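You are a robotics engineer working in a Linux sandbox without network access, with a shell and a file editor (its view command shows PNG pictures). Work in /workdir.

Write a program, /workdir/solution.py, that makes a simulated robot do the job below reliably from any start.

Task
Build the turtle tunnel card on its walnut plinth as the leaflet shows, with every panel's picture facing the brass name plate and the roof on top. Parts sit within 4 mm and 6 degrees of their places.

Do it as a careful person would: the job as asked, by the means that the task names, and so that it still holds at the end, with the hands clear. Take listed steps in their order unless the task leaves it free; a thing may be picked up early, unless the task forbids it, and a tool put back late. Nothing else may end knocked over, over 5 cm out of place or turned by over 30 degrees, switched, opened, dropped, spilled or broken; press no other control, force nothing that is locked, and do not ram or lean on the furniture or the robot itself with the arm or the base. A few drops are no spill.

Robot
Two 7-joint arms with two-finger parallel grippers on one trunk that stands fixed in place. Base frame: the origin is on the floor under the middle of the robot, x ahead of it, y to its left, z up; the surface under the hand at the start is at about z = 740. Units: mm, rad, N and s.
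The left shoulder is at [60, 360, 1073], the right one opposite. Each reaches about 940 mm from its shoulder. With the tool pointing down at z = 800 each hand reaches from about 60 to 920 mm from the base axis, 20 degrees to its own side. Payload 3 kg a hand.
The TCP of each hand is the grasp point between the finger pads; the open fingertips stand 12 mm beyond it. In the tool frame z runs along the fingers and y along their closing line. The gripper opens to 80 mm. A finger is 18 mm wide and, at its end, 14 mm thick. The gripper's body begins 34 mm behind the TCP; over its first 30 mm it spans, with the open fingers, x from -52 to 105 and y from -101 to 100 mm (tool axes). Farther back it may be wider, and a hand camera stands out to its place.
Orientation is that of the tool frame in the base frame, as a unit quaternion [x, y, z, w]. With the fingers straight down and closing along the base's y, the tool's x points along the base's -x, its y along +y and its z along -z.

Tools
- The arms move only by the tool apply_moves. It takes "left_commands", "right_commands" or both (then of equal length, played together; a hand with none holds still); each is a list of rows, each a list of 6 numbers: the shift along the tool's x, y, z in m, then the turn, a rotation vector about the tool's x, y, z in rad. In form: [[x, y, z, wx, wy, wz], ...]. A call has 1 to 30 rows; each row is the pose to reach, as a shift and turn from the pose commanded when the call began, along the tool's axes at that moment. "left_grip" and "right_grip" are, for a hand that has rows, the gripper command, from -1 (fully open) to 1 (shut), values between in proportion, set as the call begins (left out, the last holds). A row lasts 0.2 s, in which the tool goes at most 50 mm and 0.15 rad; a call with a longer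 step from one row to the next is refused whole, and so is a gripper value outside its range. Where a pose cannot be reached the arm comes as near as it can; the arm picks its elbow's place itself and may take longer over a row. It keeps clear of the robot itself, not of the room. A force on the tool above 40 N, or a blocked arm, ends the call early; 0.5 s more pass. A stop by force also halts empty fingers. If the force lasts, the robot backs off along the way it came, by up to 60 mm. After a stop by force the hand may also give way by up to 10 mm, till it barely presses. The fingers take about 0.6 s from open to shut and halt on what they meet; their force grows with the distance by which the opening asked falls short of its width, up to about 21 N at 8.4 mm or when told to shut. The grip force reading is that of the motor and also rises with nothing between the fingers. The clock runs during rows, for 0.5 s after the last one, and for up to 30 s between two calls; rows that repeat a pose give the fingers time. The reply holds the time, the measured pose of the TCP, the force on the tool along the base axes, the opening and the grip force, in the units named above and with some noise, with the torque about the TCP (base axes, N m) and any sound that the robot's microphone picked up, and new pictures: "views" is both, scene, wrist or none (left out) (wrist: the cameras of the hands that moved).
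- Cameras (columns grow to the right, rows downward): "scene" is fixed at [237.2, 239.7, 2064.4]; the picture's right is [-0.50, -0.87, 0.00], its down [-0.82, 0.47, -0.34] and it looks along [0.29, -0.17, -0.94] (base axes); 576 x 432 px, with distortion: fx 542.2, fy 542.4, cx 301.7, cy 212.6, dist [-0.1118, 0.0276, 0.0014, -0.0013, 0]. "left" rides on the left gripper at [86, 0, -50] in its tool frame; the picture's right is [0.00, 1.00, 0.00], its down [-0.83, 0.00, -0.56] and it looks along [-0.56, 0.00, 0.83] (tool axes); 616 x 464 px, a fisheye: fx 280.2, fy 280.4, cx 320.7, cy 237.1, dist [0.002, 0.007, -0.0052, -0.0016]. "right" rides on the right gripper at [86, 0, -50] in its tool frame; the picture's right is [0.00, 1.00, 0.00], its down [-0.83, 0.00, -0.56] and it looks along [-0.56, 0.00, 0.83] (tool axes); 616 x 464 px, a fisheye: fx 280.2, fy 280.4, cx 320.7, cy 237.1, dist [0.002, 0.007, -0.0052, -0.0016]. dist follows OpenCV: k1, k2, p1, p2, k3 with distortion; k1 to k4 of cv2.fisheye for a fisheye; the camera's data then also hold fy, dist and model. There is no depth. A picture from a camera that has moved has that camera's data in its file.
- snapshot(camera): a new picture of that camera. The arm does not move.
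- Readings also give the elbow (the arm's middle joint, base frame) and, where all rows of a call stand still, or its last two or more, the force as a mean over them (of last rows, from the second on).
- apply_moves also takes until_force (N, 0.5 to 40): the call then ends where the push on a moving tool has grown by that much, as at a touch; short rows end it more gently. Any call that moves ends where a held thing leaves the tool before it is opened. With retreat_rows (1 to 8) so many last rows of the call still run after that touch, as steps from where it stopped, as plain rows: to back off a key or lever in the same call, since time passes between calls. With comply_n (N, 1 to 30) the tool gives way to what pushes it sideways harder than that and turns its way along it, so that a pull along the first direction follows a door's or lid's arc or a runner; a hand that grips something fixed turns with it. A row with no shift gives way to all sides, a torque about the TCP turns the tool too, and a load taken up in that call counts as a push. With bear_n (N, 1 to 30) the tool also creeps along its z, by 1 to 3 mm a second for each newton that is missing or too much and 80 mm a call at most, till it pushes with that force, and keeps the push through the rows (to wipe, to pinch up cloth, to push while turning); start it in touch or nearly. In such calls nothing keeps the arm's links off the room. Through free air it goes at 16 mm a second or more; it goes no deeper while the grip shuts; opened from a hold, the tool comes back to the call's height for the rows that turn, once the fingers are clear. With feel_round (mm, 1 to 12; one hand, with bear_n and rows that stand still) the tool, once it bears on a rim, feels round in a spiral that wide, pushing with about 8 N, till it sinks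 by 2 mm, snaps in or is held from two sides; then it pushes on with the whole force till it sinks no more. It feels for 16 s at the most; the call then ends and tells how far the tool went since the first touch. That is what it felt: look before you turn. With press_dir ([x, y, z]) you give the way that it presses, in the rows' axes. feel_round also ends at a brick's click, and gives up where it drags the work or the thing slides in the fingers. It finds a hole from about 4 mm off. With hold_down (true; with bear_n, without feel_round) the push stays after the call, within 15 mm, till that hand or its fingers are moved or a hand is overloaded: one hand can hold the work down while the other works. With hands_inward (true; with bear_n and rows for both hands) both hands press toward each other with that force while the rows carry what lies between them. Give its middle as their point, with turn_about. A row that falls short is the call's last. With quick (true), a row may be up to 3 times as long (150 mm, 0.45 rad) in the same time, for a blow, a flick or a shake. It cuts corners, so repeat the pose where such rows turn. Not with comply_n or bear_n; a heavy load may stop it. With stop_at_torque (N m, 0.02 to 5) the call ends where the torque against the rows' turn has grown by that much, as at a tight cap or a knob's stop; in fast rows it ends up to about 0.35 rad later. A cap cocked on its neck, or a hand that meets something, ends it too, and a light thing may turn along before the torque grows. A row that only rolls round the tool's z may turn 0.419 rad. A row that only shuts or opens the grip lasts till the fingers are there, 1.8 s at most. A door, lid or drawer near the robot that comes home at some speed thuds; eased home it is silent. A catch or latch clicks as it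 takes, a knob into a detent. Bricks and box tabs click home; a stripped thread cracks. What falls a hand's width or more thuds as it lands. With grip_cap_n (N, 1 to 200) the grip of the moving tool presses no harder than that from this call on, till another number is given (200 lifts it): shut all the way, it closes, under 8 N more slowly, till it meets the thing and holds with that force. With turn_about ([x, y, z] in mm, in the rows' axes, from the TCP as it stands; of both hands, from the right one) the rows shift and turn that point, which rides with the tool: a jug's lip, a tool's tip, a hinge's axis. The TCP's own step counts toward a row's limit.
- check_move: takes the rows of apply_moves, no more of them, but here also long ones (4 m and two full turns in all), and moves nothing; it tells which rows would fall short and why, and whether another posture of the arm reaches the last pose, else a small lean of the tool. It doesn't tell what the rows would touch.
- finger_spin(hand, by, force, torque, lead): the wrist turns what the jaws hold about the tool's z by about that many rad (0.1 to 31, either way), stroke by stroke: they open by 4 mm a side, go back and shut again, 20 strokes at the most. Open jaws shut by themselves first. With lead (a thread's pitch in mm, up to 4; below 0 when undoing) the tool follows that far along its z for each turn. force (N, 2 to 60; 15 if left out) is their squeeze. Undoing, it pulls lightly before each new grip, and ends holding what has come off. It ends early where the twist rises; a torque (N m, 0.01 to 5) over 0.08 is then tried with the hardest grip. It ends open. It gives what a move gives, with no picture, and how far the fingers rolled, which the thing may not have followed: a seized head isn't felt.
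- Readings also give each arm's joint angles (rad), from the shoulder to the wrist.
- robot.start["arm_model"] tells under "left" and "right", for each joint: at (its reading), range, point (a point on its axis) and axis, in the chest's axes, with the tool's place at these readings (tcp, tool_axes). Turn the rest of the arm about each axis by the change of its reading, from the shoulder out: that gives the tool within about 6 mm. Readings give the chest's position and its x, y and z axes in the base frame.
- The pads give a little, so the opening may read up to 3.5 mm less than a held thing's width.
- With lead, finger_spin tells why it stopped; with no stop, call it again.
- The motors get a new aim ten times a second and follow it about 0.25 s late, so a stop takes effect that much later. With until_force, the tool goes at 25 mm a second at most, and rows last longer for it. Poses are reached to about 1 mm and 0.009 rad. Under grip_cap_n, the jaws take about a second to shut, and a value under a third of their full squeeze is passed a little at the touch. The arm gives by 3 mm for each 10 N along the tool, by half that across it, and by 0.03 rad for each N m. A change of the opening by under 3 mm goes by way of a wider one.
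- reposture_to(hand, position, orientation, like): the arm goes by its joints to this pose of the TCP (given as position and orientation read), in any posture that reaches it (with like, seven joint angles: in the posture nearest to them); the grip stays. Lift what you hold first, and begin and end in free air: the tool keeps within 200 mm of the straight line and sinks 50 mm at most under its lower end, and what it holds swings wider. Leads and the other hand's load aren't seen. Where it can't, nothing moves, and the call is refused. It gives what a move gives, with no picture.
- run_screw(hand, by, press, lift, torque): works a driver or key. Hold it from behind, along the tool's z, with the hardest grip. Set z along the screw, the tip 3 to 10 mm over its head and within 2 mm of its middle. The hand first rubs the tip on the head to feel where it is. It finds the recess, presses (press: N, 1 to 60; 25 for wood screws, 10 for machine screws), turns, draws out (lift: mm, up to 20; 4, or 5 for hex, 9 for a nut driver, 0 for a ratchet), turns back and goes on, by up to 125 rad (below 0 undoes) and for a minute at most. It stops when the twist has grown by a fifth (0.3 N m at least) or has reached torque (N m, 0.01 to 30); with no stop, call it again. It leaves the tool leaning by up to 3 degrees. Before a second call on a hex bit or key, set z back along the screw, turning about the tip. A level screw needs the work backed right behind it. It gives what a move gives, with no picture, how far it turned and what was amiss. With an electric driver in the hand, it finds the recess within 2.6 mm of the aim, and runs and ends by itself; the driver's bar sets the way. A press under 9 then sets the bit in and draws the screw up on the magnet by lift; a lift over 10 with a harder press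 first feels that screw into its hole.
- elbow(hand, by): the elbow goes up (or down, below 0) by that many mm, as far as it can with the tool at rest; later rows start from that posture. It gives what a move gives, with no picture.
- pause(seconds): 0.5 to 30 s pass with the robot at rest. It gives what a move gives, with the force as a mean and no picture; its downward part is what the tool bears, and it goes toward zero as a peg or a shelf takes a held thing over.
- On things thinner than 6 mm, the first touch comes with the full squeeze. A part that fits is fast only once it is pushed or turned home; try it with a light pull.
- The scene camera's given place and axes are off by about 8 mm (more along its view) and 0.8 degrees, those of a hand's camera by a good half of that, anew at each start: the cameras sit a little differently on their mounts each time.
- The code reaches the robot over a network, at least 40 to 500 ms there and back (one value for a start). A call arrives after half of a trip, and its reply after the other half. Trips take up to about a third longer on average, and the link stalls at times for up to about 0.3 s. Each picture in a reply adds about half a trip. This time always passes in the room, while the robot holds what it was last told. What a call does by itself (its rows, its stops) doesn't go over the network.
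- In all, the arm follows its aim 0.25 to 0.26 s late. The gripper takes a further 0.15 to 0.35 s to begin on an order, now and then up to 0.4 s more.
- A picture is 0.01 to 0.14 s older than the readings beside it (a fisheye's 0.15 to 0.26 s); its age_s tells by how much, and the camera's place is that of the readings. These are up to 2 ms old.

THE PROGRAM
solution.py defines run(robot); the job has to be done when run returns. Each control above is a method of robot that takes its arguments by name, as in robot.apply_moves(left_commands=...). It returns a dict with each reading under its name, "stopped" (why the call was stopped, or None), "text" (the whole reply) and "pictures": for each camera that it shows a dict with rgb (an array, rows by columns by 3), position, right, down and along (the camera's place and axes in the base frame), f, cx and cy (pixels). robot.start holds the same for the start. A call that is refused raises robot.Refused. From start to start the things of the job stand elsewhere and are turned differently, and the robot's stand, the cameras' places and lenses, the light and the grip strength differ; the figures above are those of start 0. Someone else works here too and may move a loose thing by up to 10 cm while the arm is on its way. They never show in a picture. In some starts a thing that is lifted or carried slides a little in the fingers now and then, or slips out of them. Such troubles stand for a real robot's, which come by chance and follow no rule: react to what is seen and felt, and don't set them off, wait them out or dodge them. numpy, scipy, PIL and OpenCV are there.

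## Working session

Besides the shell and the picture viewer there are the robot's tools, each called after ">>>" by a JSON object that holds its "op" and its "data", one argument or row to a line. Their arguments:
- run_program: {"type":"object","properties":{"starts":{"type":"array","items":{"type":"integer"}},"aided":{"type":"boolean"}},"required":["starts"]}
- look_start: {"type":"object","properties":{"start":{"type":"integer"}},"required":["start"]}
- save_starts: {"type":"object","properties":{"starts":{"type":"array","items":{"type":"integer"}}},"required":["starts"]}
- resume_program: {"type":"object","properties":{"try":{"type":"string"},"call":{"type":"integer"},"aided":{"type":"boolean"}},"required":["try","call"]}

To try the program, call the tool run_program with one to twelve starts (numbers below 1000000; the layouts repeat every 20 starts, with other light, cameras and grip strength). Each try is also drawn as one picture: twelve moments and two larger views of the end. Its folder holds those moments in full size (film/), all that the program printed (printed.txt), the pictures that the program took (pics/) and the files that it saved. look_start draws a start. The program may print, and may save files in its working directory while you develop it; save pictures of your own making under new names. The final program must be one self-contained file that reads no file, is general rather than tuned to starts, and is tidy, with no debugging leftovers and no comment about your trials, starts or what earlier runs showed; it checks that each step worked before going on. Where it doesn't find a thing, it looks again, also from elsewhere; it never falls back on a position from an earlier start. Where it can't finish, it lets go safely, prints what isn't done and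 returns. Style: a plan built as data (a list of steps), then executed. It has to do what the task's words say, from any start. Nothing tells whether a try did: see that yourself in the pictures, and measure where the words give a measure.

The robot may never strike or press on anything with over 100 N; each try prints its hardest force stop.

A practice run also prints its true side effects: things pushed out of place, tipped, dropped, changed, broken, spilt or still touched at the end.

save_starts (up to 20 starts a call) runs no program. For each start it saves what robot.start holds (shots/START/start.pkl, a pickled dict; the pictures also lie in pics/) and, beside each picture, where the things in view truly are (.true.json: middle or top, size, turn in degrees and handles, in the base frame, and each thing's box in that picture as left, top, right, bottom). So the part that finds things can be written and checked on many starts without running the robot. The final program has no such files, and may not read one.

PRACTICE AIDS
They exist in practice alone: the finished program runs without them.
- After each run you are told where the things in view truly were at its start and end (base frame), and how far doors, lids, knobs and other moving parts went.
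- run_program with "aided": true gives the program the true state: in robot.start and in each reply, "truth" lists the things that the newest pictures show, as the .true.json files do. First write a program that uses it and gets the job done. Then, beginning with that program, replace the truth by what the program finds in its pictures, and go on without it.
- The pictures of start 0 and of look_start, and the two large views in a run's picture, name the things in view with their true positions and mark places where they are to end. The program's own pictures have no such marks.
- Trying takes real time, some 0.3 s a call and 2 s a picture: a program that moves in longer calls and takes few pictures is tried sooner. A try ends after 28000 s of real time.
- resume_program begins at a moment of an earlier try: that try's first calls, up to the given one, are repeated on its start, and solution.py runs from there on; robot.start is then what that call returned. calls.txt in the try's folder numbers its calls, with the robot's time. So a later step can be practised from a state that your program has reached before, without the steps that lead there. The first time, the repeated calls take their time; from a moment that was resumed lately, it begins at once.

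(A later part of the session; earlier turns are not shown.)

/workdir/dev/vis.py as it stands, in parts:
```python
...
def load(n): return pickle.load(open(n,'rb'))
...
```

View /workdir/runs/081_start130/film.png

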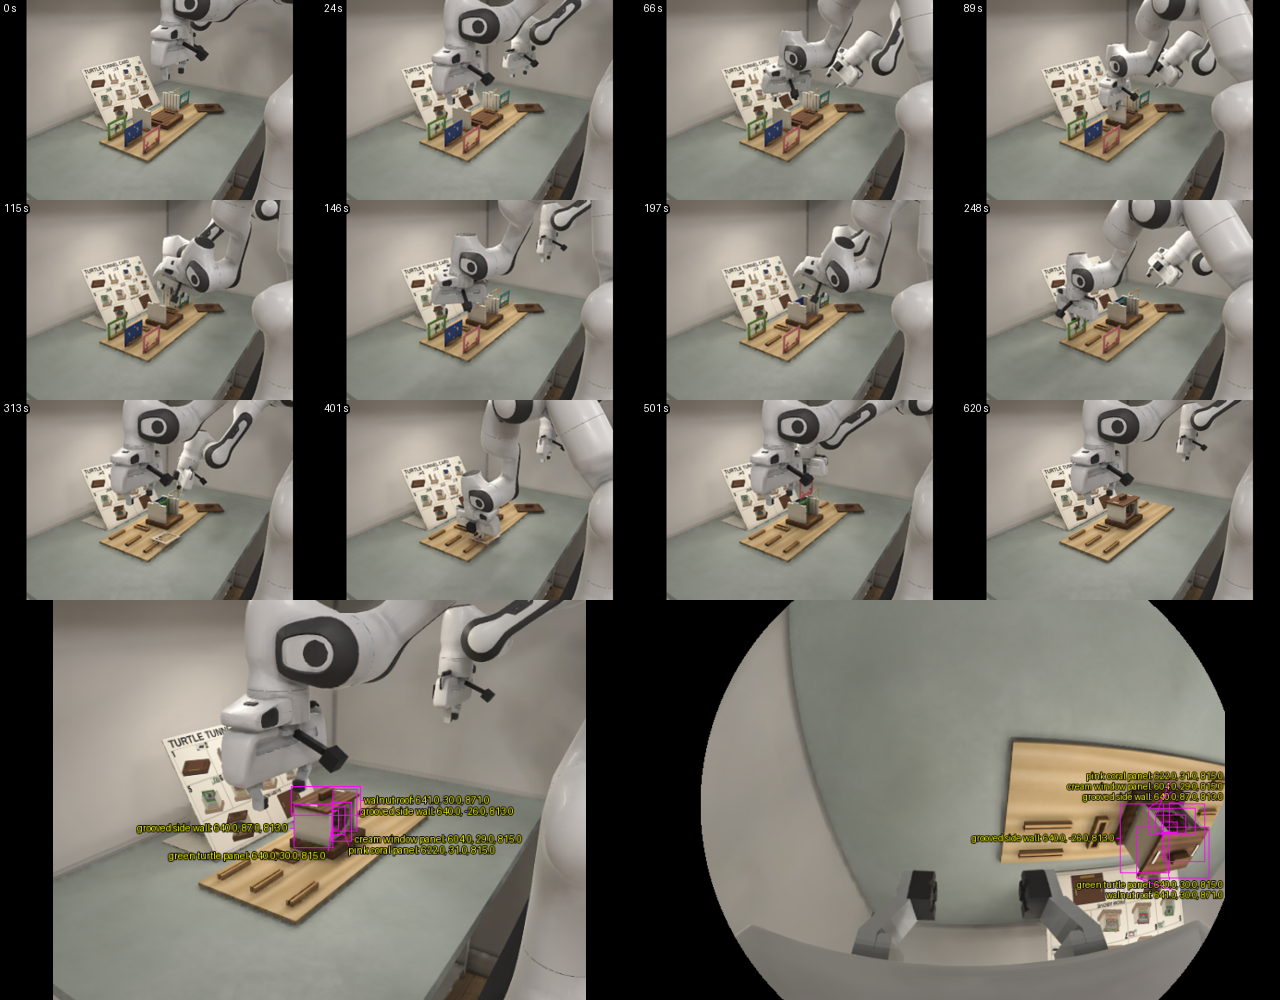

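```bash
cd /workdir; cat > dev/final_sheet.py <<'E'
import sys,glob,json,os,cv2,numpy as np
def crop(p,target,half=95):
    im=cv2.imread(p); j=json.load(open(p[:-4]+'.json'))
    R=np.array([j['right'],j['down'],j['along']]); q=R@(np.array(target)-j['position'])
    r=np.hypot(q[0],q[1]); a=np.arctan2(r,q[2]); u=j['cx']+j['f']*a*q[0]/r; v=j['cy']+j['f']*a*q[1]/r
    h=int(j['f']*half/np.linalg.norm(q))
    im=cv2.copyMakeBorder(im,400,400,400,400,cv2.BORDER_CONSTANT); u=int(np.clip(u,0,616))+400; v=int(np.clip(v,0,464))+400
    c=cv2.resize(im[v-h:v+h,u-h:u+h],(320,320),interpolation=cv2.INTER_CUBIC)[::-1,::-1].copy()
    cv2.putText(c,p.split('/')[1][-3:]+' '+os.path.basename(p)[:-4],(3,14),0,0.5,(0,255,255),1)
    return c
run=sys.argv[1]; idx=[int(a) for a in sys.argv[2].split(',')]; rows=[]
for a in sys.argv[3:]:
    s,x=a.split(':'); ps=sorted(glob.glob(f'runs/{run}_start{s}/pics/*.png'))
    rows.append(np.vstack([crop(ps[i],(float(x),30,820)) for i in idx]))
cv2.imwrite('/tmp/m.png',np.hstack(rows))
E
python3 dev/final_sheet.py 081 -10,-9,-6 127:639 128:687 129:638 130:640 131:637 132:637; sed -n 1000,1666p solution.py
```

```text
    def card(self):
        """The plinth and its walls as one thing, less the slots and grooves that are filled, and all things."""
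        shape, walls = plinth_shape(), [step for step in self.built if step.kind is WALL]
        for step in walls:
            beside = np.abs(shape.samples[:, :2] - step.place[:2, 3]) > (TENON_WIDTH / 2 + 1, 7)
            shape.samples = shape.samples[beside.any(axis=1)]
            shape.add(step.kind.shape, step.place)
        for step in self.built:
            if step.kind is PANEL:
                shape.samples = shape.samples[np.abs(shape.samples[:, 0] - step.place[0, 3]) > 3]
        card = Thing(shape, self.plinth.colours, self.plinth.pose)
        return card, [card] + [part for step, part in self.parts.items() if step not in walls]

    def place_of(self, step):
        """Where the step's part belongs, going by the walls as they stand once they are in."""
        if step.kind is WALL:
            return self.plinth.pose @ step.place
        x = step.place[0, 3]
        left, right = (transform(inverse(self.plinth.pose) @ self.parts[wall].pose, (side * x, 0, WALL_HEIGHT))
                       for wall, side in zip(PLAN, (1, -1)))
        middle, across = (left + right) / 2, left - right
        yaw = np.degrees(np.arctan2(-across[0], across[1]))
        return self.plinth.pose @ shift(middle[0], middle[1], step.place[2, 3]) @ turn("z", yaw)

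    def measure(self, part, guesses, loose, views):
        """Fits the part and the card together to the pictures. Tells whether these bear that out."""
        card, things = self.card()
        results = []
        for guess in guesses:
            card.pose, part.pose = self.plinth.pose, guess
            fit({card: ON_BOARD, part: loose}, views, things, NARROW)
            backing = support(part, views, things), support(card, views, things)
            results.append((backing, card.pose, part.pose))
            if backing[0] > CERTAIN:
                break
        backing, card.pose, part.pose = max(results, key=lambda result: result[0])
        if min(backing) < SURE:
            return False
        self.set_plinth(card.pose)
        walls = [self.parts[step] for step in self.built if step.kind is WALL]
        if len(walls) == 2:     # each has a little play in its slot
            fit({part: loose, **dict.fromkeys(walls, IN_SLOT)}, views, self.things, NARROW[2:])
        return True

    def is_in_place(self, step):
        place = self.plinth.pose @ step.place
        gaps = [gap(self.parts[step].pose, place @ symmetry) for symmetry in step.kind.symmetries]
        return any(distance < 3 and angle < 4 for distance, angle in gaps)

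    def shows_in_place(self, step, views):
        """Tells whether the pictures show the step's part in its place."""
        part = self.parts[step]
        return (self.measure(part, [self.place_of(step)], IN_PLACE, views) and self.is_in_place(step)
                and colour_match(part, views, self.things) > SAME_COLOUR)

    # ---- finding things

    def find_plinth(self):
        """Looks from ever new places till the plinth is found. Returns the last pictures."""
        card, _ = self.card()
        poses = spread_poses(shift(660, 0, level(0)), *PLINTH.search_area, PLINTH.search_step, PLINTH.stances)
        for x, y in ((540, 230), (620, 150), (460, 150)):
            for hand in sorted(self.hands, key=lambda hand: hand.sign * hand.tool[1, 3]):
                self.go(hand, shift(x, hand.sign * y, level(275)) @ DOWN)
            views, results = self.arms.look_both(), []
            for view in views:
                guesses = likeliest(card, [view], poses, 3)
                results.append((settle(card, guesses, PLINTH.slack, [view], [card]), card.pose))
            backing, pose = max(results, key=lambda result: result[0])
            if backing > SURE:
                self.set_plinth(pose)
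                return views
        raise Trouble("the plinth is not to be seen")

    def check_card(self):
        """Looks whether the card has moved, and finds it again if it has. Returns the pictures."""
        height = self.plinth.pose[2, 3]
        for attempt in range(2):
            views = []
            for hand in self.hands:
                self.park(self.arms.other(hand))
                views.append(self.look_from(hand, self.plinth.pose[:3, 3], 40, 15, 230))
            card, things = self.card()
            poses = spread_poses(card.pose, 120, 120, 3, [turn("z", yaw) for yaw in span(30, 3)])
            guesses = [card.pose] + likeliest(card, views, poses, 4)
            if settle(card, guesses, freedom(6, 6, 0.01, 0.01, 0.01, 4), views, things) > SURE:
                self.set_plinth(at_height(card.pose, height))
                return views
            if not attempt:
                self.find_plinth()
                self.set_plinth(at_height(self.plinth.pose, height))
        raise Trouble("the card is not to be seen")

    def survey(self):
        """Finds the plinth, calibrates the hands' cameras on it, and finds the parts."""
        overview = self.find_plinth()
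        close, wide, centre = [], list(overview), self.plinth.pose[:3, 3]
        for hand in self.hands:
            self.park(self.arms.other(hand))
            offsets = []
            for swing, tilt in ((-35, 0), (30, 28), (60, -15), (125, 0)):
                close.append(self.look_from(hand, centre, swing, tilt, 200))
                offsets.append(close[-1].given[:3, 3] - transform(hand.tool, CAMERA_PLACE))
            hand.camera_offset = np.mean(offsets, axis=0)
            for swing, tilt, distance in ((40, 0, 300), (0, 15, 260)):
                wide.append(self.look_from(hand, centre + (0, hand.sign * 230, 0), swing, tilt, distance))
        fit({self.plinth: PLINTH.slack}, close, self.things, (24, 20, 16, 14) + WIDE, self.hands)
        fit({self.plinth: PLINTH.slack}, close + wide, self.things, NARROW, self.hands)
        if support(self.plinth, close, self.things) < SURE:
            raise Trouble("the pictures of the plinth do not agree")
        self.board.pose = self.plinth.pose
        top = transform(self.plinth.pose, PLINTH.shape.pairs[:, 0])
        for hand in self.hands:
            hand.exposure = np.median([view.colours_at(top) / PLINTH_TOP for view in close if view.hand is hand])
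            hand.least_y = min(self.board.pose[1, 3] - RIGHT_LIMIT, hand.pivots[0, 1] - 20)
        for step in PLAN:
            views = overview + close[0:2] + close[4:6] if step.kind is WALL else wide
            part, kind, guesses = self.parts[step], step.kind, self.standing_guesses(step, views)
            if self.recognise(part, guesses, kind.slack, views, SURE, FAINT_COLOUR) and kind.holder:
                part.home = part.pose
                self.fixtures.append(Thing(kind.holder, (), part.pose))

    def recognise(self, part, guesses, slack, views, least_support, least_colour):
        """Fits the part from these guesses. Tells whether it is there; if not, its pose is None."""
        part.slack = slack
        if (settle(part, guesses, slack, views, self.things) < least_support
                or not len(self.vacant(part.pose[None], part))
                or colour_match(part, views, self.things) < least_colour):
            part.pose = None
        return part.pose is not None

    def vacant(self, poses, part):
        """Those of the poses at which no other thing takes up the part's middle."""
        for thing in self.things:
            if thing is not part and thing.pose is not None:
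                low, high = thing.shape.boxes[0]
                local = transform(inverse(thing.pose), poses[:, :3, :3] @ part.shape.centre + poses[:, :3, 3])
                poses = poses[np.any((local < low - 12) | (local > high + (12, 12, 0)), axis=1)]
        return poses

    def standing_guesses(self, step, views):
        """Where the pictures may show the part as it stands before use."""
        part, kind = self.parts[step], step.kind
        centre = shift(0, 200 * np.sign(step.place[1, 3]), kind.rest_height - PLINTH_HEIGHT)
        poses = spread_poses(self.plinth.pose @ centre, *kind.search_area, kind.search_step, kind.stances)
        return likeliest(part, views, self.vacant(poses, part), 3)

    def fallen_guesses(self, step, views, spot, floor):
        """Where the pictures may show the part as it lies on this floor near this spot."""
        part = self.parts[step]
        falls = [fall @ shift(*-part.shape.centre) for fall in step.kind.falls]
        stances = [shift(z=-lowest(fall, part.shape.boxes)) @ fall for fall in falls]
        centre = shift(*spot[:2], level(floor)) @ turn("z", heading(self.plinth.pose @ step.place))
        return likeliest(part, views, self.vacant(spread_poses(centre, 110, 110, 5, stances), part), 3)

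    def is_plausible(self, part, views):
        """Tells whether enough of the part shows clearly as it stands, and none is in the plinth or the board."""
        points = transform(part.pose, part.shape.samples[:, :3])
        return (np.mean([len(view.edge_samples(part, self.things)) for view in views]) > LEAST_SAMPLES
                and np.mean([view.is_burnt_out(points) for view in views]) < MOST_BURNT_OUT
                and not any(encloses(ground.shape.boxes, transform(inverse(ground.pose), points), -3)
                            for ground in (self.plinth, self.board)))

    def find_part(self, step, views, spot):
        """Tells whether the pictures show the step's part, standing or lying. If not, its pose is None."""
        part, kind = self.parts[step], step.kind
        part.shape = kind.shape
        guesses = self.standing_guesses(step, views)
        if self.recognise(part, guesses, kind.slack, views, CERTAIN, SAME_COLOUR) and self.is_plausible(part, views):
            return True
        part.shape = kind.bare_shape or kind.shape
        for floor in FLOORS:
            guesses = guesses + self.fallen_guesses(step, views, spot, floor)
            if self.recognise(part, guesses, ANYHOW, views, LIKELY, CLEAR_COLOUR) and self.is_plausible(part, views):
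                self.orient(step, views)
                return True
            guesses = []
        part.pose = None
        return False

    def orient(self, step, views):
        """Turns a panel's pose over if the pictures show that front and back, or top and foot, have changed places."""
        part = self.parts[step]
        others = [thing for thing in self.things + self.fixtures if thing is not part]
        if step.hearts and sum(heart_votes(part.pose, step.hearts, view, others) for view in views) < -1:
            part.pose = part.pose @ shift(z=PANEL_HEIGHT) @ turn("y", 180)
        if step.marks is not None:
            poses = np.array([part.pose, part.pose @ shift(z=PANEL_HEIGHT) @ turn("x", 180)])
            part.pose = poses[np.argmax(resemblance(part, views, poses, step.marks) + (0.06, 0))]

    def look_around(self, step):
        """Looks again for the card, and from ever more places for the step's part."""
        part = self.parts[step]
        spots = [] if part.pose is None else [np.r_[part.centre[:2], level(0)]]
        part.pose = None
        if self.shows_in_place(step, self.check_card()):
            return
        part.pose = None
        for spot in spots + list(transform(self.plinth.pose, [(-20, 220, 0), (-20, -220, 0), (0, 0, 0)])):
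            hand, other = self.nearest_hands(spot)
            self.park(other)
            views = [self.look_from(hand, spot, swing, tilt, 240) for swing, tilt in LOOKS]
            if self.find_part(step, views, spot):
                part.views = views
                return
        raise Trouble("the part is not to be seen")


# ------------------------------------------------------------------ building

TRIES = 8
OFFER_HEIGHT = 235.0
STAND_OFF = 70.0
MOST_SLIDE = 15.0       # beyond that a wall rocks between the fingertips
IN_FINGERS = freedom(4, 0.05, 4, 0.05, 4, 0.05)
SLIDES = [shift(z=depth) @ turn("y", angle) for angle in (0, -7, 7, -14, 14) for depth in range(0, 21, 4)]
WIDE_SLIDES = np.array([shift(x, 0, z) @ turn("y", angle) @ turn("x", tip)
                        for x in span(24, 4) for z in span(12, 3) for angle in span(40, 4) for tip in span(18, 9)])
NUDGES = [(0, 0), (0, 0), (0, 0.9), (0, -0.9), (0.9, 0), (-0.9, 0), (0, 1.8), (0, -1.8)]
SCOOP_HEIGHTS, SCOOP_LEAN, OVERHANG = (25, 55, 17, 63, 10, 70, 4, 76, 40), 40.0, 19.0
FACE_SPOTS = [(0, y, z) for y in (0, 15, -15, 30, -30) for z in (40, 30, 50, 20, 60)]


@cache
def hand_shape(opening):
    shape = Shape()
    for low, high in [*GRIPPER_BODY, *finger_boxes(opening)]:
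        shape.box(low, high)
    return shape


def hands_clash(giver_tool, taker_tool, opening, margin):
    """Tells whether a hand that holds a part and one with this opening come within margin of each other."""
    giver, taker, relative = hand_shape(30), hand_shape(opening), inverse(giver_tool) @ taker_tool
    return (encloses(giver.boxes, transform(relative, taker.samples[:, :3]), margin)
            or encloses(taker.boxes, transform(inverse(relative), giver.samples[:, :3]), margin))


def lies_flat(panel):
    return abs(panel.pose[2, 0]) > 0.8


def edge_frame(panel, side, height):
    """A level frame on a side edge of a panel that lies flat, with y pointing away from the panel."""
    away = side * panel.pose[:3, 1] * (1, 1, 0)
    away /= np.linalg.norm(away)
    place = transform(panel.pose, (0, side * PANEL_WIDTH / 2, height))
    return pose_from(place, [np.cross(away, AXES[2]), away, AXES[2]])


@dataclass
class Load:
    """A part in a hand."""
    hand: Hand
    part: Thing
    grip: Grip
    origin: np.ndarray          # where the part can be set down again
    hold: np.ndarray = None     # the part's pose in the tool frame

    def is_held(self):
        return self.hand.opening > 0.6

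    def check(self):
        if not self.is_held():
            raise Trouble("the part has left the fingers")

    def slide(self):
        """How far the part has slid out of the fingers."""
        return (self.hold @ self.grip.pose)[2, 3]

    def tool_for(self, pose):
        return pose @ inverse(self.hold)

    def note_hold(self):
        """Takes the hold from the part's pose, as the pads make it: they centre it and turn it flat against them."""
        hold = inverse(self.hand.tool) @ self.part.pose
        twist = np.arcsin(np.cross((hold @ self.grip.pose)[:3, 1], AXES[1]))
        hold = from_vector(np.r_[0, 0, 0, twist]) @ hold
        self.hold = shift(y=-(hold @ self.grip.pose)[1, 3]) @ hold

    def note_swing(self):
        """Tells whether a panel that was pinched across a bar has swung round flat between the pads."""
        if not self.hand.opening < 4 < self.grip.width:
            return False
        side = np.sign(transform(self.hold, self.part.shape.centre)[1])
        hold = turn("x", 90 * side) @ self.hold
        self.origin, self.hold = self.tool_for(self.origin) @ hold, hold
< truncated lines 289-368 >
...ip.width + 0.6 * grip.play:
                self.load = Load(hand, part, grip, origin)
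                self.load.note_hold()
                return True
            arms.grip(hand, max(hand.opening + 3.6, grip.width + grip.play))
        arms.move(hand, [start], pace=8)
        return False

    def take(self, hand, part, grip):
        """Looks closely at the part and picks it up."""
        arms, bench, other = self.arms, self.bench, self.arms.other(hand)
        may_watch = grip.way == UP and bench.sideways(hand, part.centre) > 100
        if not (may_watch and bench.is_watching(other)):
            bench.park(other)
        views = [*part.views, bench.look_from(hand, part.centre, 35, 10, 200)]
        if may_watch:
            bench.watch(other)
        high = max(grip.tool(part.pose, 35)[2, 3], level(LOOK_HEIGHT))
        bench.go(hand, hand.within_reach(shift(-45, hand.sign * 25) @ at_height(grip.tool(part.pose, 35), high)))
        arms.grip(hand, grip.width + grip.play)
        views.append(arms.look(hand))
        if settle(part, [part.pose], part.slack * (0.5, 0.5, 1, 1, 0.5, 0.5), views, bench.things, NARROW) < SURE:
            raise Trouble("the part is not where it was")
        over = grip.tool(part.pose, 35)
        arms.move(hand, [at_height(over, high), over])
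        if not self.grasp(hand, part, grip, part.pose):
            raise Trouble("the fingers did not get hold of the part")
        arms.move(hand, [grip.tool(part.pose, 25)], pace=8)

    def drag_out(self, step, hand):
        """Draws a panel away from the card with the shut fingers bearing on it. One that leans is tipped over."""
        arms, bench, panel = self.arms, self.bench, self.bench.parts[step]
        distance = (BOARD_LENGTH - PANEL_WIDTH) / 2 + OVERHANG - bench.sideways(hand, panel.centre)
        away = shift(*hand.sign * np.clip(distance, 10, 60 if step.bars else 130) * bench.plinth.pose[:3, 1])
        spots = transform(panel.pose, [bar.frame[:3, 3] for bar in step.bars] or FACE_SPOTS)
        if not lies_flat(panel):
            spots = sorted(transform(panel.pose, panel.shape.samples[::6, :3]), key=lambda spot: -spot[2])[:12]
        for lean, spot, swing in product((0, 10, -10), spots, range(0, 360, 15)):
            tool = shift(*spot) @ turn("z", swing) @ turn("y", lean) @ DOWN @ shift(z=-14)
            if all(self.has_room(hand, panel, between(tool, away @ tool, share), 0) for share in (0, 0.3, 0.6, 1)):
                break
        else:
            raise Trouble("no finger gets at the part")
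        bench.go(hand, at_height(tool, level(LOOK_HEIGHT)))
        arms.move(hand, [shift(z=15) @ tool], opening=0)
        arms.feel(hand, shift(z=-14 if lies_flat(panel) else -5) @ tool, 3, 2)
        if lies_flat(panel):
            arms.play(hand, [hand.aim] * 2 + trace(hand.aim, [away @ hand.aim], 5), bear_n=5)
        else:
            arms.feel(hand, shift(z=-1) @ away @ hand.aim, 8, 5)
        arms.move(hand, [at_height(hand.aim, level(LOOK_HEIGHT))], pace=15)
        arms.grip(hand, 80)

    def scoop(self, hand, panel, side, height, half):
        """Gets a pad under a side edge, swings the panel up on it, and pinches it. Tells whether there was room."""
        def tool(away, up, opening=80):
            """The tool with the lower pad's tip at this place."""
            return frame @ shift(0, away, up) @ turn("x", -SCOOP_LEAN) @ shift(0, -opening / 2, 12) @ pointing

        arms, frame, grip = self.arms, edge_frame(panel, side, height), edge_grip(side, height, half)
        frame = frame @ turn("y", np.degrees(np.arctan(-panel.pose[2, 2] / (frame[:3, 0] @ panel.pose[:3, 2]))))
        pointing = DOWN @ turn("z", 180 * (frame[:3, 0] @ grip.tool(panel.pose)[:3, 0] > 0))
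        angles = np.radians([0, 3, 9, 17, 26, 35, 42, 46, 46])
        ups = PANEL_WIDTH * np.sin(angles)
        # Running ahead of the arc keeps the pad pressed against the edge.
        aways = -8 - PANEL_WIDTH * (1 - np.cos(angles)) - np.minimum(0.4 * ups, 4 + 0.1 * ups)
        if not all(self.has_room(hand, panel, tool(away, up - 4), 80) for away, up in [(6, 0), *zip(aways, ups)]):
            return False
        arms.grip(hand, 80)
        self.bench.go(hand, tool(6, 15))
        arms.feel(hand, tool(6, -12), 3, 2)
        frame = shift(*(hand.aim - tool(6, -0.3))[:3, 3]) @ frame
        arms.play(hand, [tool(0, 0)] + [tool(away, up) for away, up in zip(aways, ups)])
        for opening in (80, 60, 40, 20, 8, 0, 0):
            arms.play(hand, [tool(aways[-1] - 4, ups[-1] - 4.5, opening)] * 3, opening)
        if not 0.6 < hand.opening < 4:
            raise Trouble("the fingers did not get hold of the part")
        self.load = Load(hand, panel, grip, hand.tool @ inverse(grip.pose), inverse(grip.pose))
        return True

    def take_by_edge(self, step, hand):
        """Picks up a panel that lies flat, if its outer edge overhangs the board. Tells whether it did."""
        bench, panel = self.bench, self.bench.parts[step]
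        outward = hand.sign * bench.plinth.pose[:3, 1] @ panel.pose[:3, 1]
        if abs(outward) < 0.6 or not lies_flat(panel):
            return False
        for half, height in product((0, 180), SCOOP_HEIGHTS):
            overhang = bench.sideways(hand, edge_frame(panel, np.sign(outward), height)[:3, 3]) - BOARD_LENGTH / 2
            if overhang > OVERHANG - 6 and self.scoop(hand, panel, np.sign(outward), height, half):
                return True
        return False

    def present(self, step, bearing):
        """Holds the load up and sees how it sits. Returns a grip for the other hand, or None."""
        arms, bench, load = self.arms, self.bench, self.load
        giver, taker, part = load.hand, arms.other(load.hand), load.part
        bench.park(taker)
        arms.move(giver, [at_height(giver.aim, level(OFFER_HEIGHT))])
        load.check()
        load.note_swing()
        pose = self.offer(step, giver, load.hold, bearing, 5)
        if pose is None:
            return None
        arms.travel(giver, pose)
        part.pose = giver.tool @ load.hold
        views = [bench.look_from(taker, part.centre, swing, 25, 260) for swing in (10, 45, 85)] + [arms.look(giver)]
        load.check()
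        if load.note_swing():
            return None
        guesses = [part.pose] + likeliest(part, views, giver.tool @ WIDE_SLIDES @ load.hold, 4)
        if settle(part, guesses, ANYHOW, views, bench.things) < LIKELY:
            return None
        bench.orient(step, views)
        load.hold = inverse(giver.tool) @ part.pose
        return self.top_grip(step, part.pose, [taker], giver.tool)

    def hand_over(self, step):
        """Passes the load to the other hand, which takes it by the top. Returns the symmetry to place it with."""
        arms, bench, given = self.arms, self.bench, self.load
        giver, part = given.hand, given.part
        for bearing in (100, 75, 125, 100):
            choice = self.present(step, bearing)
            if choice is None:
                continue
            taker, grip, symmetry = choice
            bench.go(taker, grip.tool(part.pose, STAND_OFF))
            arms.move(taker, [grip.tool(part.pose, 35)], opening=grip.width + grip.play)
            if self.grasp(taker, part, grip, part.home):
                arms.grip(giver, given.grip.width + given.grip.play)
                arms.move(giver, [giver.aim @ shift(z=-STAND_OFF)], pace=10)
                bench.park(giver)
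                bench.go(taker, self.load.tool_for(bench.place_of(step) @ shift(z=130) @ symmetry))
                return symmetry
            arms.move(taker, [grip.tool(part.pose, STAND_OFF)])
        raise Trouble("the other hand cannot take the part over")

    def pick_up(self, step):
        """Gets the part into a hand that holds it by the top. Returns the symmetry to place it with."""
        bench, part = self.bench, self.bench.parts[step]
        for _ in range(TRIES):
            hands = bench.nearest_hands(part.centre)
            choice = self.top_grip(step, part.pose, hands)
            if choice is not None:
                hand, grip, symmetry = choice
                self.take(hand, part, grip)
                part.home = part.pose
                return symmetry
            choice = self.bar_grip(step, hands)
            if choice is not None:
                self.take(choice[0], part, choice[1])
                return self.hand_over(step)
            if step.kind is not PANEL:
                break
            bench.park(hands[1])
            if self.take_by_edge(step, hands[0]):
                return self.hand_over(step)
            self.drag_out(step, hands[0])
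            bench.look_around(step)
        raise Trouble("no grip gets at the part")

    # ---- putting down

    def carry(self, pose):
        """Lifts the load clear of all things and brings it to this pose."""
        hand, end = self.load.hand, self.load.tool_for(pose)
        high = max(end[2, 3], hand.aim[2, 3], level(LOOK_HEIGHT))
        self.arms.move(hand, [at_height(hand.aim, high), at_height(end, high), end])

    def measure_load(self):
        """Sees how the part sits in the fingers, in which it may have slid, and where the card is."""
        load = self.load
        load.check()
        axes = np.abs(load.hold[:3, :3].T)
        loose = np.r_[axes @ IN_FINGERS[:3], axes @ IN_FINGERS[3:]]
        guesses = [load.hand.tool @ slide @ load.hold for slide in SLIDES]
        if not self.bench.measure(load.part, guesses, loose, self.arms.look_both()):
            raise Trouble("the part or the card is not as it should be")
        load.note_hold()

    def regrip(self, pose):
        """Stands the load at this pose, just below it, and takes it anew."""
        load, arms, hand = self.load, self.arms, self.load.hand
        arms.move(hand, [load.tool_for(shift(z=8) @ pose)], pace=8)
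        if not arms.feel(hand, load.tool_for(shift(z=-6) @ pose), 3, 1):
            raise Trouble("nothing bears the part")
        self.load, load.part.pose = None, pose
        for opening in (hand.opening + 3.6, load.grip.width + load.grip.play):
            arms.grip(hand, opening)
        if not self.grasp(hand, load.part, load.grip, load.origin):
            raise Trouble("the fingers did not get hold of the part")

    def bring(self, step, symmetry):
        """Holds the load over its place and sees how it sits."""
        for _ in range(TRIES):
            self.carry(self.bench.place_of(step) @ shift(z=step.kind.hover) @ symmetry)
            self.bench.watch(self.arms.other(self.load.hand))
            self.measure_load()
            if step.kind is not WALL or self.load.slide() < MOST_SLIDE:
                return
            self.regrip(self.bench.place_of(step) @ shift(0, -20, TENON_DEPTH))
        raise Trouble("the part keeps sliding")

    def insert(self, step, symmetry):
        """Lowers the load into its place, lifting it and aiming anew whenever it catches."""
        def tool_over(height, nudge=(0, 0)):
            return self.load.tool_for(self.bench.place_of(step) @ shift(*nudge, height) @ symmetry)

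        arms, hand, entry = self.arms, self.load.hand, step.kind.entry
        self.bring(step, symmetry)
        for nudge in NUDGES:
            arms.move(hand, [tool_over(entry + 6)], pace=10)
            self.measure_load()
            arms.move(hand, [tool_over(entry + 2.5, nudge)])
            stages = ((entry - 5, nudge), 5, 1), ((min(entry - 6, 6),), 6, 4), ((-2,), 4, 1.5)
            for goal, force, pace in stages:
                if arms.feel(hand, tool_over(*goal), force, pace):
                    break
            self.load.check()
            if hand.tool[2, 3] - tool_over(0)[2, 3] < 2.5:
                return
        raise Trouble("the part does not go in")

    def release(self):
        """Opens the fingers just enough, draws them straight up, and steps back to see the part."""
        hand, width = self.load.hand, self.load.hand.opening
        self.load = None
        self.arms.grip(hand, width + 3.6)
        self.arms.move(hand, [shift(z=30) @ hand.aim], pace=8)
        above = at_height(hand.aim, max(hand.aim[2, 3], level(LOOK_HEIGHT + 20)))
        self.arms.move(hand, [above, shift(x=-40) @ above], opening=max(40, width + 10))

    def put_back(self):
        """Sets the load down where it came from, feeling for the gap if that is a holder."""
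        load, arms, hand = self.load, self.arms, self.load.hand
        self.bench.park(arms.other(hand))
        down, high = shift(z=-1) @ load.tool_for(load.origin), level(LOOK_HEIGHT + 70)
        over = load.tool_for(load.origin @ shift(*np.multiply(20, load.grip.way)))
        arms.move(hand, [at_height(hand.aim, high)], pace=8)
        arms.travel(hand, at_height(over, high))
        if arms.feel(hand, over, 4, 5):
            return
        for nudge in sorted(span(3, 0.75), key=abs):
            arms.move(hand, [over @ shift(y=nudge)], pace=8)
            if not arms.feel(hand, down @ shift(y=nudge), 3, 1.5) or gap(hand.tool, down)[0] < 7 or not load.is_held():
                return

    def free_hands(self):
        """Leaves both hands empty, open and away from the work."""
        load = self.load
        if load is not None:
            try:
                if load.is_held():
                    self.put_back()
            except Trouble as trouble:
                print(f"While putting a part back: {trouble}.")
                if load.is_held():
                    self.arms.feel(load.hand, at_height(load.hand.aim, level(0)), 4, 5)
            load.part.pose = load.hand.tool @ load.hold
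            self.release()
        self.bench.park_both()
        for hand in self.arms.hands:
            self.arms.grip(hand, 80)

    # ---- the plan

    def join(self, step):
        self.insert(step, self.pick_up(step))
        self.release()
        if not self.bench.shows_in_place(step, self.arms.look_both()):
            raise Trouble("the part does not show in its place")

    def carry_out(self, step):
        bench = self.bench
        for attempt in range(TRIES):
            try:
                if attempt or bench.parts[step].pose is None:
                    bench.look_around(step)
                if not bench.is_in_place(step):
                    self.join(step)
                bench.built.append(step)
                return
            except Trouble as trouble:
                print(f"{step.name}: {trouble}.")
                self.free_hands()
        raise Trouble(f"the {step.name} could not be placed")

    def build(self, plan):
        self.bench.survey()
        for step in plan:
            self.carry_out(step)
        self.bench.park_both()


def run(robot):
    builder = Builder(robot)
    try:
        builder.build(PLAN)
    except Trouble as trouble:
        missing = [step.name for step in PLAN if step not in builder.bench.built]
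        print(f"Stopped, as {trouble}. Not in place: {', '.join(missing) or 'nothing'}.")
```

View /tmp/m.png

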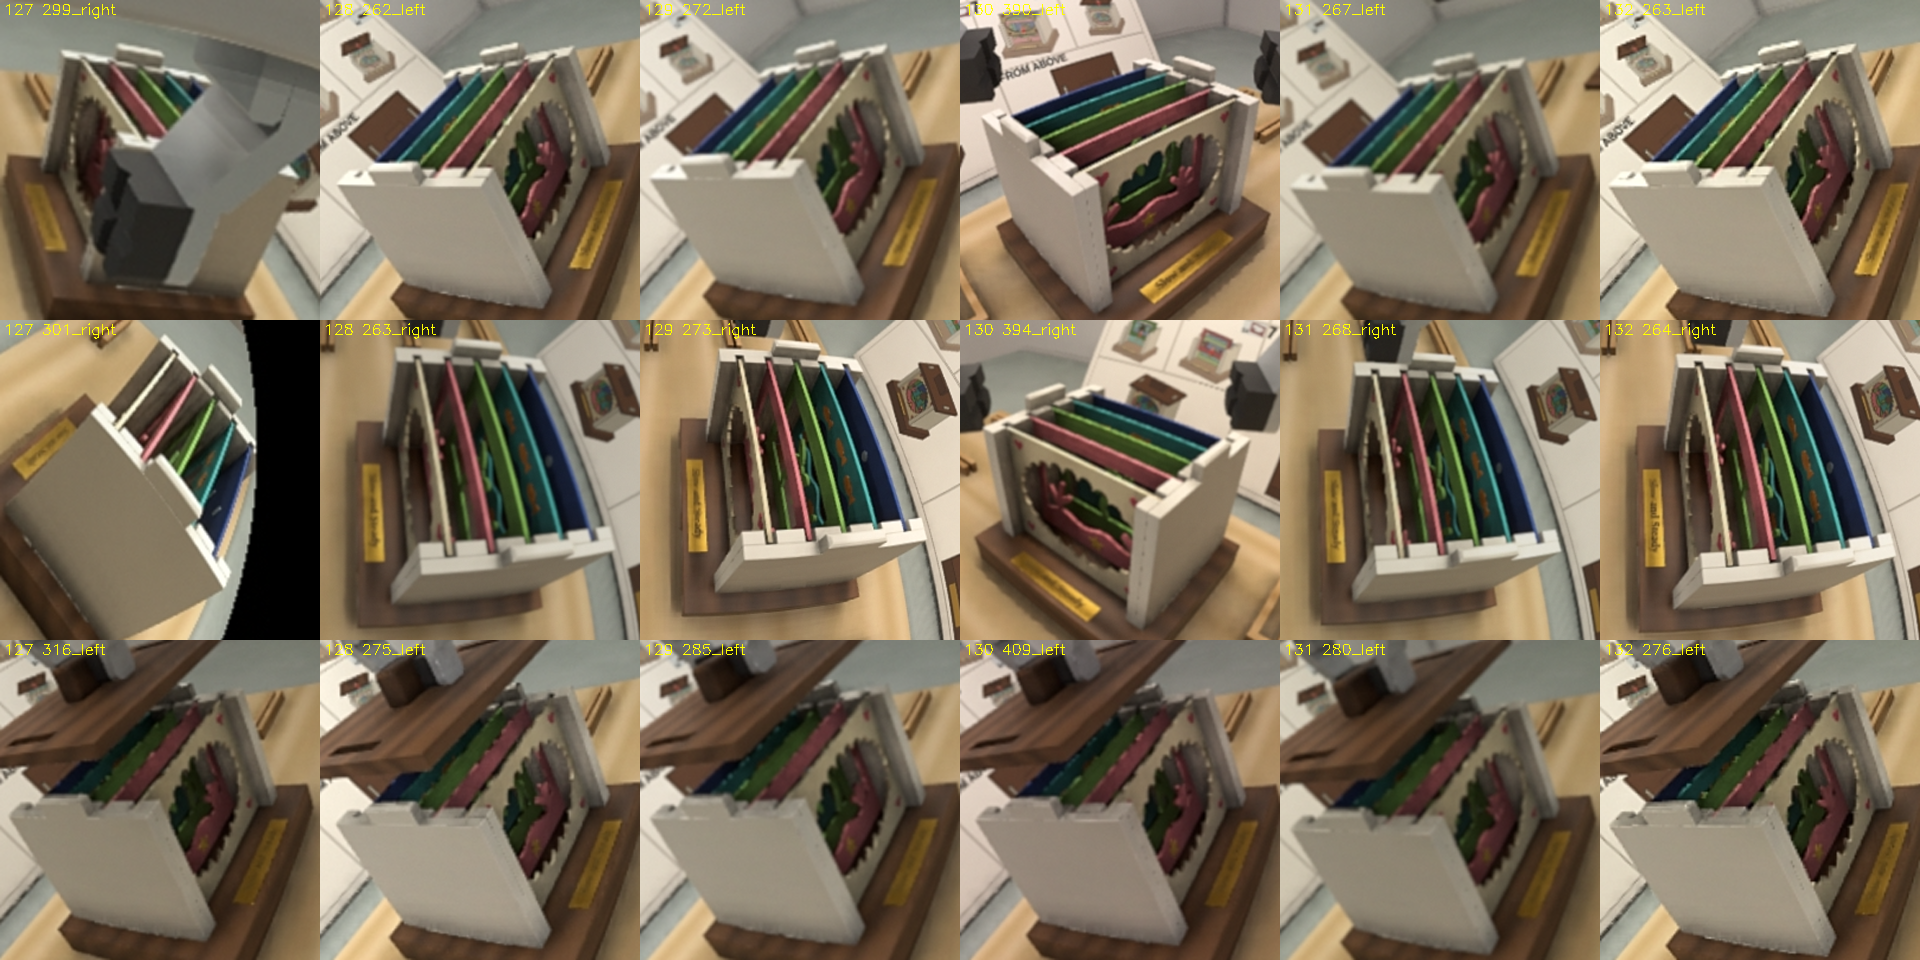

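>>> {"op": "run_program", "data": {
  "starts": [133,134,135,136,137,138,139,140]
}}

```text
start 133: the program ran to its end; ended at 412 s after 283 calls; force stops 0; side effects: none; picture: runs/082_start133/film.png
truly, at the start (base frame, mm): grooved side wall middle [672.0, 254.0, 805.0], turned -90.0 degrees; grooved side wall middle [672.0, 6.0, 805.0], turned 90.0 degrees; cream window panel middle [720.0, -102.0, 791.0], turned -90.0 degrees; pink coral panel middle [539.0, 362.0, 791.0], turned -90.0 degrees; green turtle panel middle [720.0, 362.0, 791.0], turned -90.0 degrees; teal wave panel middle [650.0, -102.0, 791.0], turned -90.0 degrees; blue bubble panel middle [630.0, 362.0, 791.0], turned -90.0 degrees; walnut roof middle [464.0, 61.0, 761.0], turned 121.0 degrees; walnut plinth middle [629.0, 130.0, 763.0], turned -90.0 degrees; tunnel card board middle [627.0, 130.0, 752.0], turned -90.0 degrees
truly, at the end (base frame, mm): grooved side wall middle [640.0, 187.0, 813.0], turned -91.0 degrees; grooved side wall middle [638.0, 74.0, 813.0], turned 89.0 degrees; cream window panel middle [603.0, 130.0, 815.0], turned -91.0 degrees; pink coral panel middle [621.0, 131.0, 815.0], turned -91.0 degrees; green turtle panel middle [639.0, 130.0, 815.0], turned -91.0 degrees; teal wave panel middle [657.0, 129.0, 815.0], turned -91.0 degrees; walnut roof middle [639.0, 131.0, 870.0], turned 89.0 degrees

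start 134: the program ran to its end; ended at 387 s after 253 calls; force stops 0; side effects: none; picture: runs/082_start134/film.png
truly, at the start (base frame, mm): grooved side wall middle [722.0, 104.0, 805.0], turned -90.0 degrees; grooved side wall middle [722.0, -144.0, 805.0], turned 90.0 degrees; cream window panel middle [769.0, -252.0, 791.0], turned -90.0 degrees; pink coral panel middle [590.0, 212.0, 791.0], turned -90.0 degrees; green turtle panel middle [770.0, 212.0, 791.0], turned -90.0 degrees; teal wave panel middle [700.0, -252.0, 791.0], turned -90.0 degrees; blue bubble panel middle [680.0, 212.0, 791.0], turned -90.0 degrees; walnut roof middle [564.0, -213.0, 764.0], turned -21.0 degrees; walnut plinth middle [679.0, -20.0, 763.0], turned -90.0 degrees; tunnel card board middle [677.0, -20.0, 752.0], turned -90.0 degrees; tunnel card leaflet middle [942.0, -20.0, 873.0], turned -90.0 degrees
truly, at the end (base frame, mm): grooved side wall middle [690.0, 37.0, 813.0], turned -90.0 degrees; grooved side wall middle [690.0, -76.0, 813.0], turned 90.0 degrees; cream window panel middle [655.0, -19.0, 815.0], turned -90.0 degrees; pink coral panel middle [672.0, -19.0, 815.0], turned -90.0 degrees; green turtle panel middle [690.0, -19.0, 815.0], turned -90.0 degrees; teal wave panel middle [708.0, -19.0, 815.0], turned -90.0 degrees; walnut roof middle [690.0, -19.0, 870.0], turned -90.0 degrees

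start 135: the program ran to its end; ended at 439 s after 254 calls; force stops 0; side effects: none; picture: runs/082_start135/film.png
truly, at the start (base frame, mm): grooved side wall middle [772.0, 54.0, 805.0], turned -90.0 degrees; grooved side wall middle [772.0, -194.0, 805.0], turned 90.0 degrees; cream window panel middle [820.0, -302.0, 791.0], turned -90.0 degrees; pink coral panel middle [639.0, 162.0, 791.0], turned -90.0 degrees; green turtle panel middle [820.0, 162.0, 791.0], turned -90.0 degrees; teal wave panel middle [750.0, -302.0, 791.0], turned -90.0 degrees; blue bubble panel middle [730.0, 162.0, 791.0], turned -90.0 degrees; walnut roof middle [590.0, -342.0, 763.0], turned -57.0 degrees; walnut plinth middle [730.0, -70.0, 763.0], turned -90.0 degrees; tunnel card board middle [727.0, -70.0, 752.0], turned -90.0 degrees
truly, at the end (base frame, mm): grooved side wall middle [736.0, -13.0, 813.0], turned -90.0 degrees; grooved side wall middle [737.0, -126.0, 813.0], turned 90.0 degrees; cream window panel middle [700.0, -70.0, 815.0], turned -90.0 degrees; pink coral panel middle [719.0, -69.0, 815.0], turned -90.0 degrees; green turtle panel middle [737.0, -69.0, 815.0], turned -89.0 degrees; teal wave panel middle [755.0, -70.0, 815.0], turned -90.0 degrees; walnut roof middle [736.0, -69.0, 870.0], turned -90.0 degrees

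start 136: the program ran to its end; ended at 474 s after 254 calls; force stops 0; side effects: none; picture: runs/082_start136/film.png
truly, at the start (base frame, mm): grooved side wall middle [722.0, 104.0, 805.0], turned -90.0 degrees; grooved side wall middle [722.0, -144.0, 805.0], turned 90.0 degrees; cream window panel middle [769.0, -252.0, 791.0], turned -90.0 degrees; pink coral panel middle [590.0, 212.0, 791.0], turned -90.0 degrees; green turtle panel middle [770.0, 212.0, 791.0], turned -90.0 degrees; teal wave panel middle [700.0, -252.0, 791.0], turned -90.0 degrees; blue bubble panel middle [680.0, 212.0, 791.0], turned -90.0 degrees; walnut roof middle [587.0, -310.0, 764.0], turned -161.0 degrees; walnut plinth middle [679.0, -20.0, 763.0], turned -90.0 degrees; tunnel card board middle [677.0, -20.0, 752.0], turned -90.0 degrees
truly, at the end (base frame, mm): grooved side wall middle [688.0, 37.0, 813.0], turned -90.0 degrees; grooved side wall middle [688.0, -76.0, 813.0], turned 90.0 degrees; cream window panel middle [652.0, -20.0, 815.0], turned -90.0 degrees; pink coral panel middle [670.0, -20.0, 815.0], turned -90.0 degrees; green turtle panel middle [688.0, -20.0, 815.0], turned -90.0 degrees; teal wave panel middle [706.0, -20.0, 815.0], turned -90.0 degrees; walnut roof middle [688.0, -19.0, 870.0], turned -90.0 degrees

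start 137: the program ran to its end; ended at 737 s after 445 calls; force stops 0; side effects: none; picture: runs/082_start137/film.png
truly, at the start (base frame, mm): grooved side wall middle [672.0, 154.0, 805.0], turned -90.0 degrees; grooved side wall middle [672.0, -94.0, 805.0], turned 90.0 degrees; cream window panel middle [720.0, -202.0, 791.0], turned -90.0 degrees; pink coral panel middle [539.0, 262.0, 791.0], turned -90.0 degrees; green turtle panel middle [720.0, 262.0, 791.0], turned -90.0 degrees; teal wave panel middle [650.0, -202.0, 791.0], turned -90.0 degrees; blue bubble panel middle [630.0, 262.0, 791.0], turned -90.0 degrees; walnut roof middle [581.0, -211.0, 764.0], turned 87.0 degrees; walnut plinth middle [629.0, 30.0, 763.0], turned -90.0 degrees; tunnel card board middle [627.0, 30.0, 752.0], turned -90.0 degrees; tunnel card leaflet middle [892.0, 30.0, 873.0], turned -90.0 degrees
truly, at the end (base frame, mm): grooved side wall middle [636.0, 87.0, 813.0], turned -90.0 degrees; grooved side wall middle [636.0, -26.0, 813.0], turned 90.0 degrees; cream window panel middle [600.0, 30.0, 815.0], turned -90.0 degrees; pink coral panel middle [618.0, 31.0, 815.0], turned -90.0 degrees; green turtle panel middle [637.0, 30.0, 815.0], turned -90.0 degrees; teal wave panel middle [654.0, 29.0, 815.0], turned -90.0 degrees; walnut roof middle [636.0, 31.0, 870.0], turned 90.0 degrees
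left wall: a move was stopped: stopped in row 9 (left hand): the held thing left the tool; the commanded pose is now the measured one.
left wall: no grip gets at the part.
right wall: a move was stopped: stopped in row 8 (right hand): the held thing left the tool; the commanded pose is now the measured one.
roof: a move was stopped: stopped in row 7 (right hand): the held thing left the tool; the commanded pose is now the measured one.
roof: the fingers did not get hold of the part.

start 138: the program ran to its end; ended at 463 s after 297 calls; force stops 1, the hardest at 40 N; side effects: none; picture: runs/082_start138/film.png
truly, at the start (base frame, mm): grooved side wall middle [672.0, 154.0, 805.0], turned -90.0 degrees; grooved side wall middle [672.0, -94.0, 805.0], turned 90.0 degrees; cream window panel middle [719.0, -202.0, 791.0], turned -90.0 degrees; pink coral panel middle [540.0, 262.0, 791.0], turned -90.0 degrees; green turtle panel middle [720.0, 262.0, 791.0], turned -90.0 degrees; teal wave panel middle [650.0, -202.0, 791.0], turned -90.0 degrees; blue bubble panel middle [630.0, 262.0, 791.0], turned -90.0 degrees; walnut roof middle [523.0, -211.0, 764.0], turned 91.0 degrees; walnut plinth middle [629.0, 30.0, 763.0], turned -90.0 degrees; tunnel card board middle [627.0, 30.0, 752.0], turned -90.0 degrees; tunnel card leaflet middle [892.0, 30.0, 873.0], turned -90.0 degrees
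truly, at the end (base frame, mm): grooved side wall middle [637.0, 87.0, 813.0], turned -90.0 degrees; grooved side wall middle [637.0, -26.0, 813.0], turned 90.0 degrees; cream window panel middle [602.0, 30.0, 815.0], turned -90.0 degrees; pink coral panel middle [619.0, 31.0, 815.0], turned -90.0 degrees; green turtle panel middle [638.0, 31.0, 815.0], turned -90.0 degrees; teal wave panel middle [655.0, 30.0, 815.0], turned -90.0 degrees; walnut roof middle [637.0, 31.0, 871.0], turned 90.0 degrees
roof: the part or the card is not as it should be.

start 139: the program ran to its end; ended at 548 s after 319 calls; force stops 0; side effects: none; picture: runs/082_start139/film.png
truly, at the start (base frame, mm): grooved side wall middle [672.0, 104.0, 805.0], turned -90.0 degrees; grooved side wall middle [672.0, -144.0, 805.0], turned 90.0 degrees; cream window panel middle [720.0, -252.0, 791.0], turned -90.0 degrees; pink coral panel middle [539.0, 212.0, 791.0], turned -90.0 degrees; green turtle panel middle [720.0, 212.0, 791.0], turned -90.0 degrees; teal wave panel middle [650.0, -252.0, 791.0], turned -90.0 degrees; blue bubble panel middle [630.0, 212.0, 791.0], turned -90.0 degrees; walnut roof middle [512.0, -202.0, 764.0], turned -18.0 degrees; walnut plinth middle [630.0, -20.0, 763.0], turned -90.0 degrees; tunnel card board middle [627.0, -20.0, 752.0], turned -90.0 degrees; tunnel card leaflet middle [892.0, -20.0, 873.0], turned -90.0 degrees
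truly, at the end (base frame, mm): grooved side wall middle [637.0, 36.0, 813.0], turned -90.0 degrees; grooved side wall middle [637.0, -77.0, 813.0], turned 90.0 degrees; cream window panel middle [600.0, -21.0, 815.0], turned -90.0 degrees; pink coral panel middle [619.0, -21.0, 815.0], turned -90.0 degrees; green turtle panel middle [636.0, -20.0, 815.0], turned -90.0 degrees; teal wave panel middle [655.0, -20.0, 815.0], turned -90.0 degrees; walnut roof middle [636.0, -21.0, 871.0], turned -90.0 degrees
teal wave panel: a move was stopped: stopped in row 9 (right hand): the held thing left the tool; the commanded pose is now the measured one.

start 140: the program ran to its end; ended at 406 s after 257 calls; force stops 0; side effects: none; picture: runs/082_start140/film.png
truly, at the start (base frame, mm): grooved side wall middle [672.0, 154.0, 805.0], turned -90.0 degrees; grooved side wall middle [672.0, -94.0, 805.0], turned 90.0 degrees; cream window panel middle [720.0, -202.0, 791.0], turned -90.0 degrees; pink coral panel middle [539.0, 262.0, 791.0], turned -90.0 degrees; green turtle panel middle [720.0, 262.0, 791.0], turned -90.0 degrees; teal wave panel middle [650.0, -202.0, 791.0], turned -90.0 degrees; blue bubble panel middle [630.0, 262.0, 791.0], turned -90.0 degrees; walnut roof middle [519.0, -270.0, 764.0], turned -101.0 degrees; walnut plinth middle [629.0, 30.0, 763.0], turned -90.0 degrees; tunnel card board middle [627.0, 30.0, 752.0], turned -90.0 degrees; tunnel card leaflet middle [892.0, 30.0, 873.0], turned -90.0 degrees
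truly, at the end (base frame, mm): grooved side wall middle [638.0, 87.0, 813.0], turned -90.0 degrees; grooved side wall middle [638.0, -26.0, 813.0], turned 90.0 degrees; cream window panel middle [603.0, 31.0, 815.0], turned -90.0 degrees; pink coral panel middle [620.0, 32.0, 815.0], turned -90.0 degrees; green turtle panel middle [638.0, 32.0, 815.0], turned -90.0 degrees; teal wave panel middle [657.0, 31.0, 815.0], turned -90.0 degrees; walnut roof middle [638.0, 31.0, 870.0], turned -90.0 degrees
```

```bash
cd /workdir; sed -i 's/s,x=a.split(":")/XX/; s/s,x=a.split(.:.)/s,x,y=a.split(":")/; s/(float(x),30,820)/(float(x),float(y),820)/; s/(320,320)/(250,250)/' dev/final_sheet.py; python3 dev/final_sheet.py 082 -10,-9,-6,-2 133:639:130 134:690:-20 135:737:-70 136:688:-20 137:636:30 138:637:30 139:637:-20 140:638:30; ls runs/082_start138; tail -75 runs/082_start138/calls.txt | cut -c1-220
```

```text
calls.txt
film
film.png
pics
printed.txt
solution.py
223 341.2 s apply_moves
224 342.3 s apply_moves
225 344.1 s apply_moves
226 346.1 s apply_moves
227 346.1 s snapshot
228 346.2 s snapshot
229 348.5 s reposture_to
230 348.5 s snapshot
231 350.6 s reposture_to
232 352.3 s apply_moves
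233 352.4 s snapshot
234 354.9 s apply_moves
235 358.1 s apply_moves
236 359.0 s apply_moves
237 360.8 s apply_moves
238 364.5 s apply_moves
239 364.6 s snapshot
240 364.6 s snapshot
241 368.4 s reposture_to
242 369.9 s reposture_to
243 372.7 s apply_moves
244 374.9 s reposture_to
245 383.5 s apply_moves
246 384.5 s apply_moves
247 388.5 s apply_moves
248 389.7 s apply_moves
249 391.5 s apply_moves
250 394.0 s apply_moves
251 396.5 s reposture_to
252 397.7 s apply_moves
253 399.4 s apply_moves
254 401.3 s reposture_to
255 401.4 s snapshot
256 403.1 s reposture_to
257 405.1 s reposture_to
258 405.1 s snapshot
259 408.3 s reposture_to
260 408.3 s snapshot
261 410.7 s reposture_to
262 410.7 s snapshot
263 412.8 s reposture_to
264 412.8 s snapshot
265 415.0 s reposture_to
266 415.0 s snapshot
267 421.4 s reposture_to
268 421.4 s snapshot
269 422.6 s apply_moves
270 424.3 s reposture_to
271 426.7 s reposture_to
272 428.8 s reposture_to
273 430.3 s apply_moves
274 430.4 s snapshot
275 432.9 s apply_moves
276 435.8 s apply_moves
277 437.6 s apply_moves
278 439.4 s apply_moves
279 443.2 s apply_moves
280 443.2 s snapshot
281 443.3 s snapshot
282 444.8 s apply_moves
283 444.8 s snapshot
284 444.9 s snapshot
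285 446.0 s apply_moves
286 448.8 s apply_moves
287 449.9 s apply_moves
288 451.7 s apply_moves
289 452.9 s apply_moves
290 454.6 s apply_moves
291 456.2 s apply_moves
292 456.2 s snapshot
293 456.3 s snapshot
294 458.1 s reposture_to
295 460.2 s reposture_to
296 461.9 s reposture_to
297 463.4 s reposture_to
```

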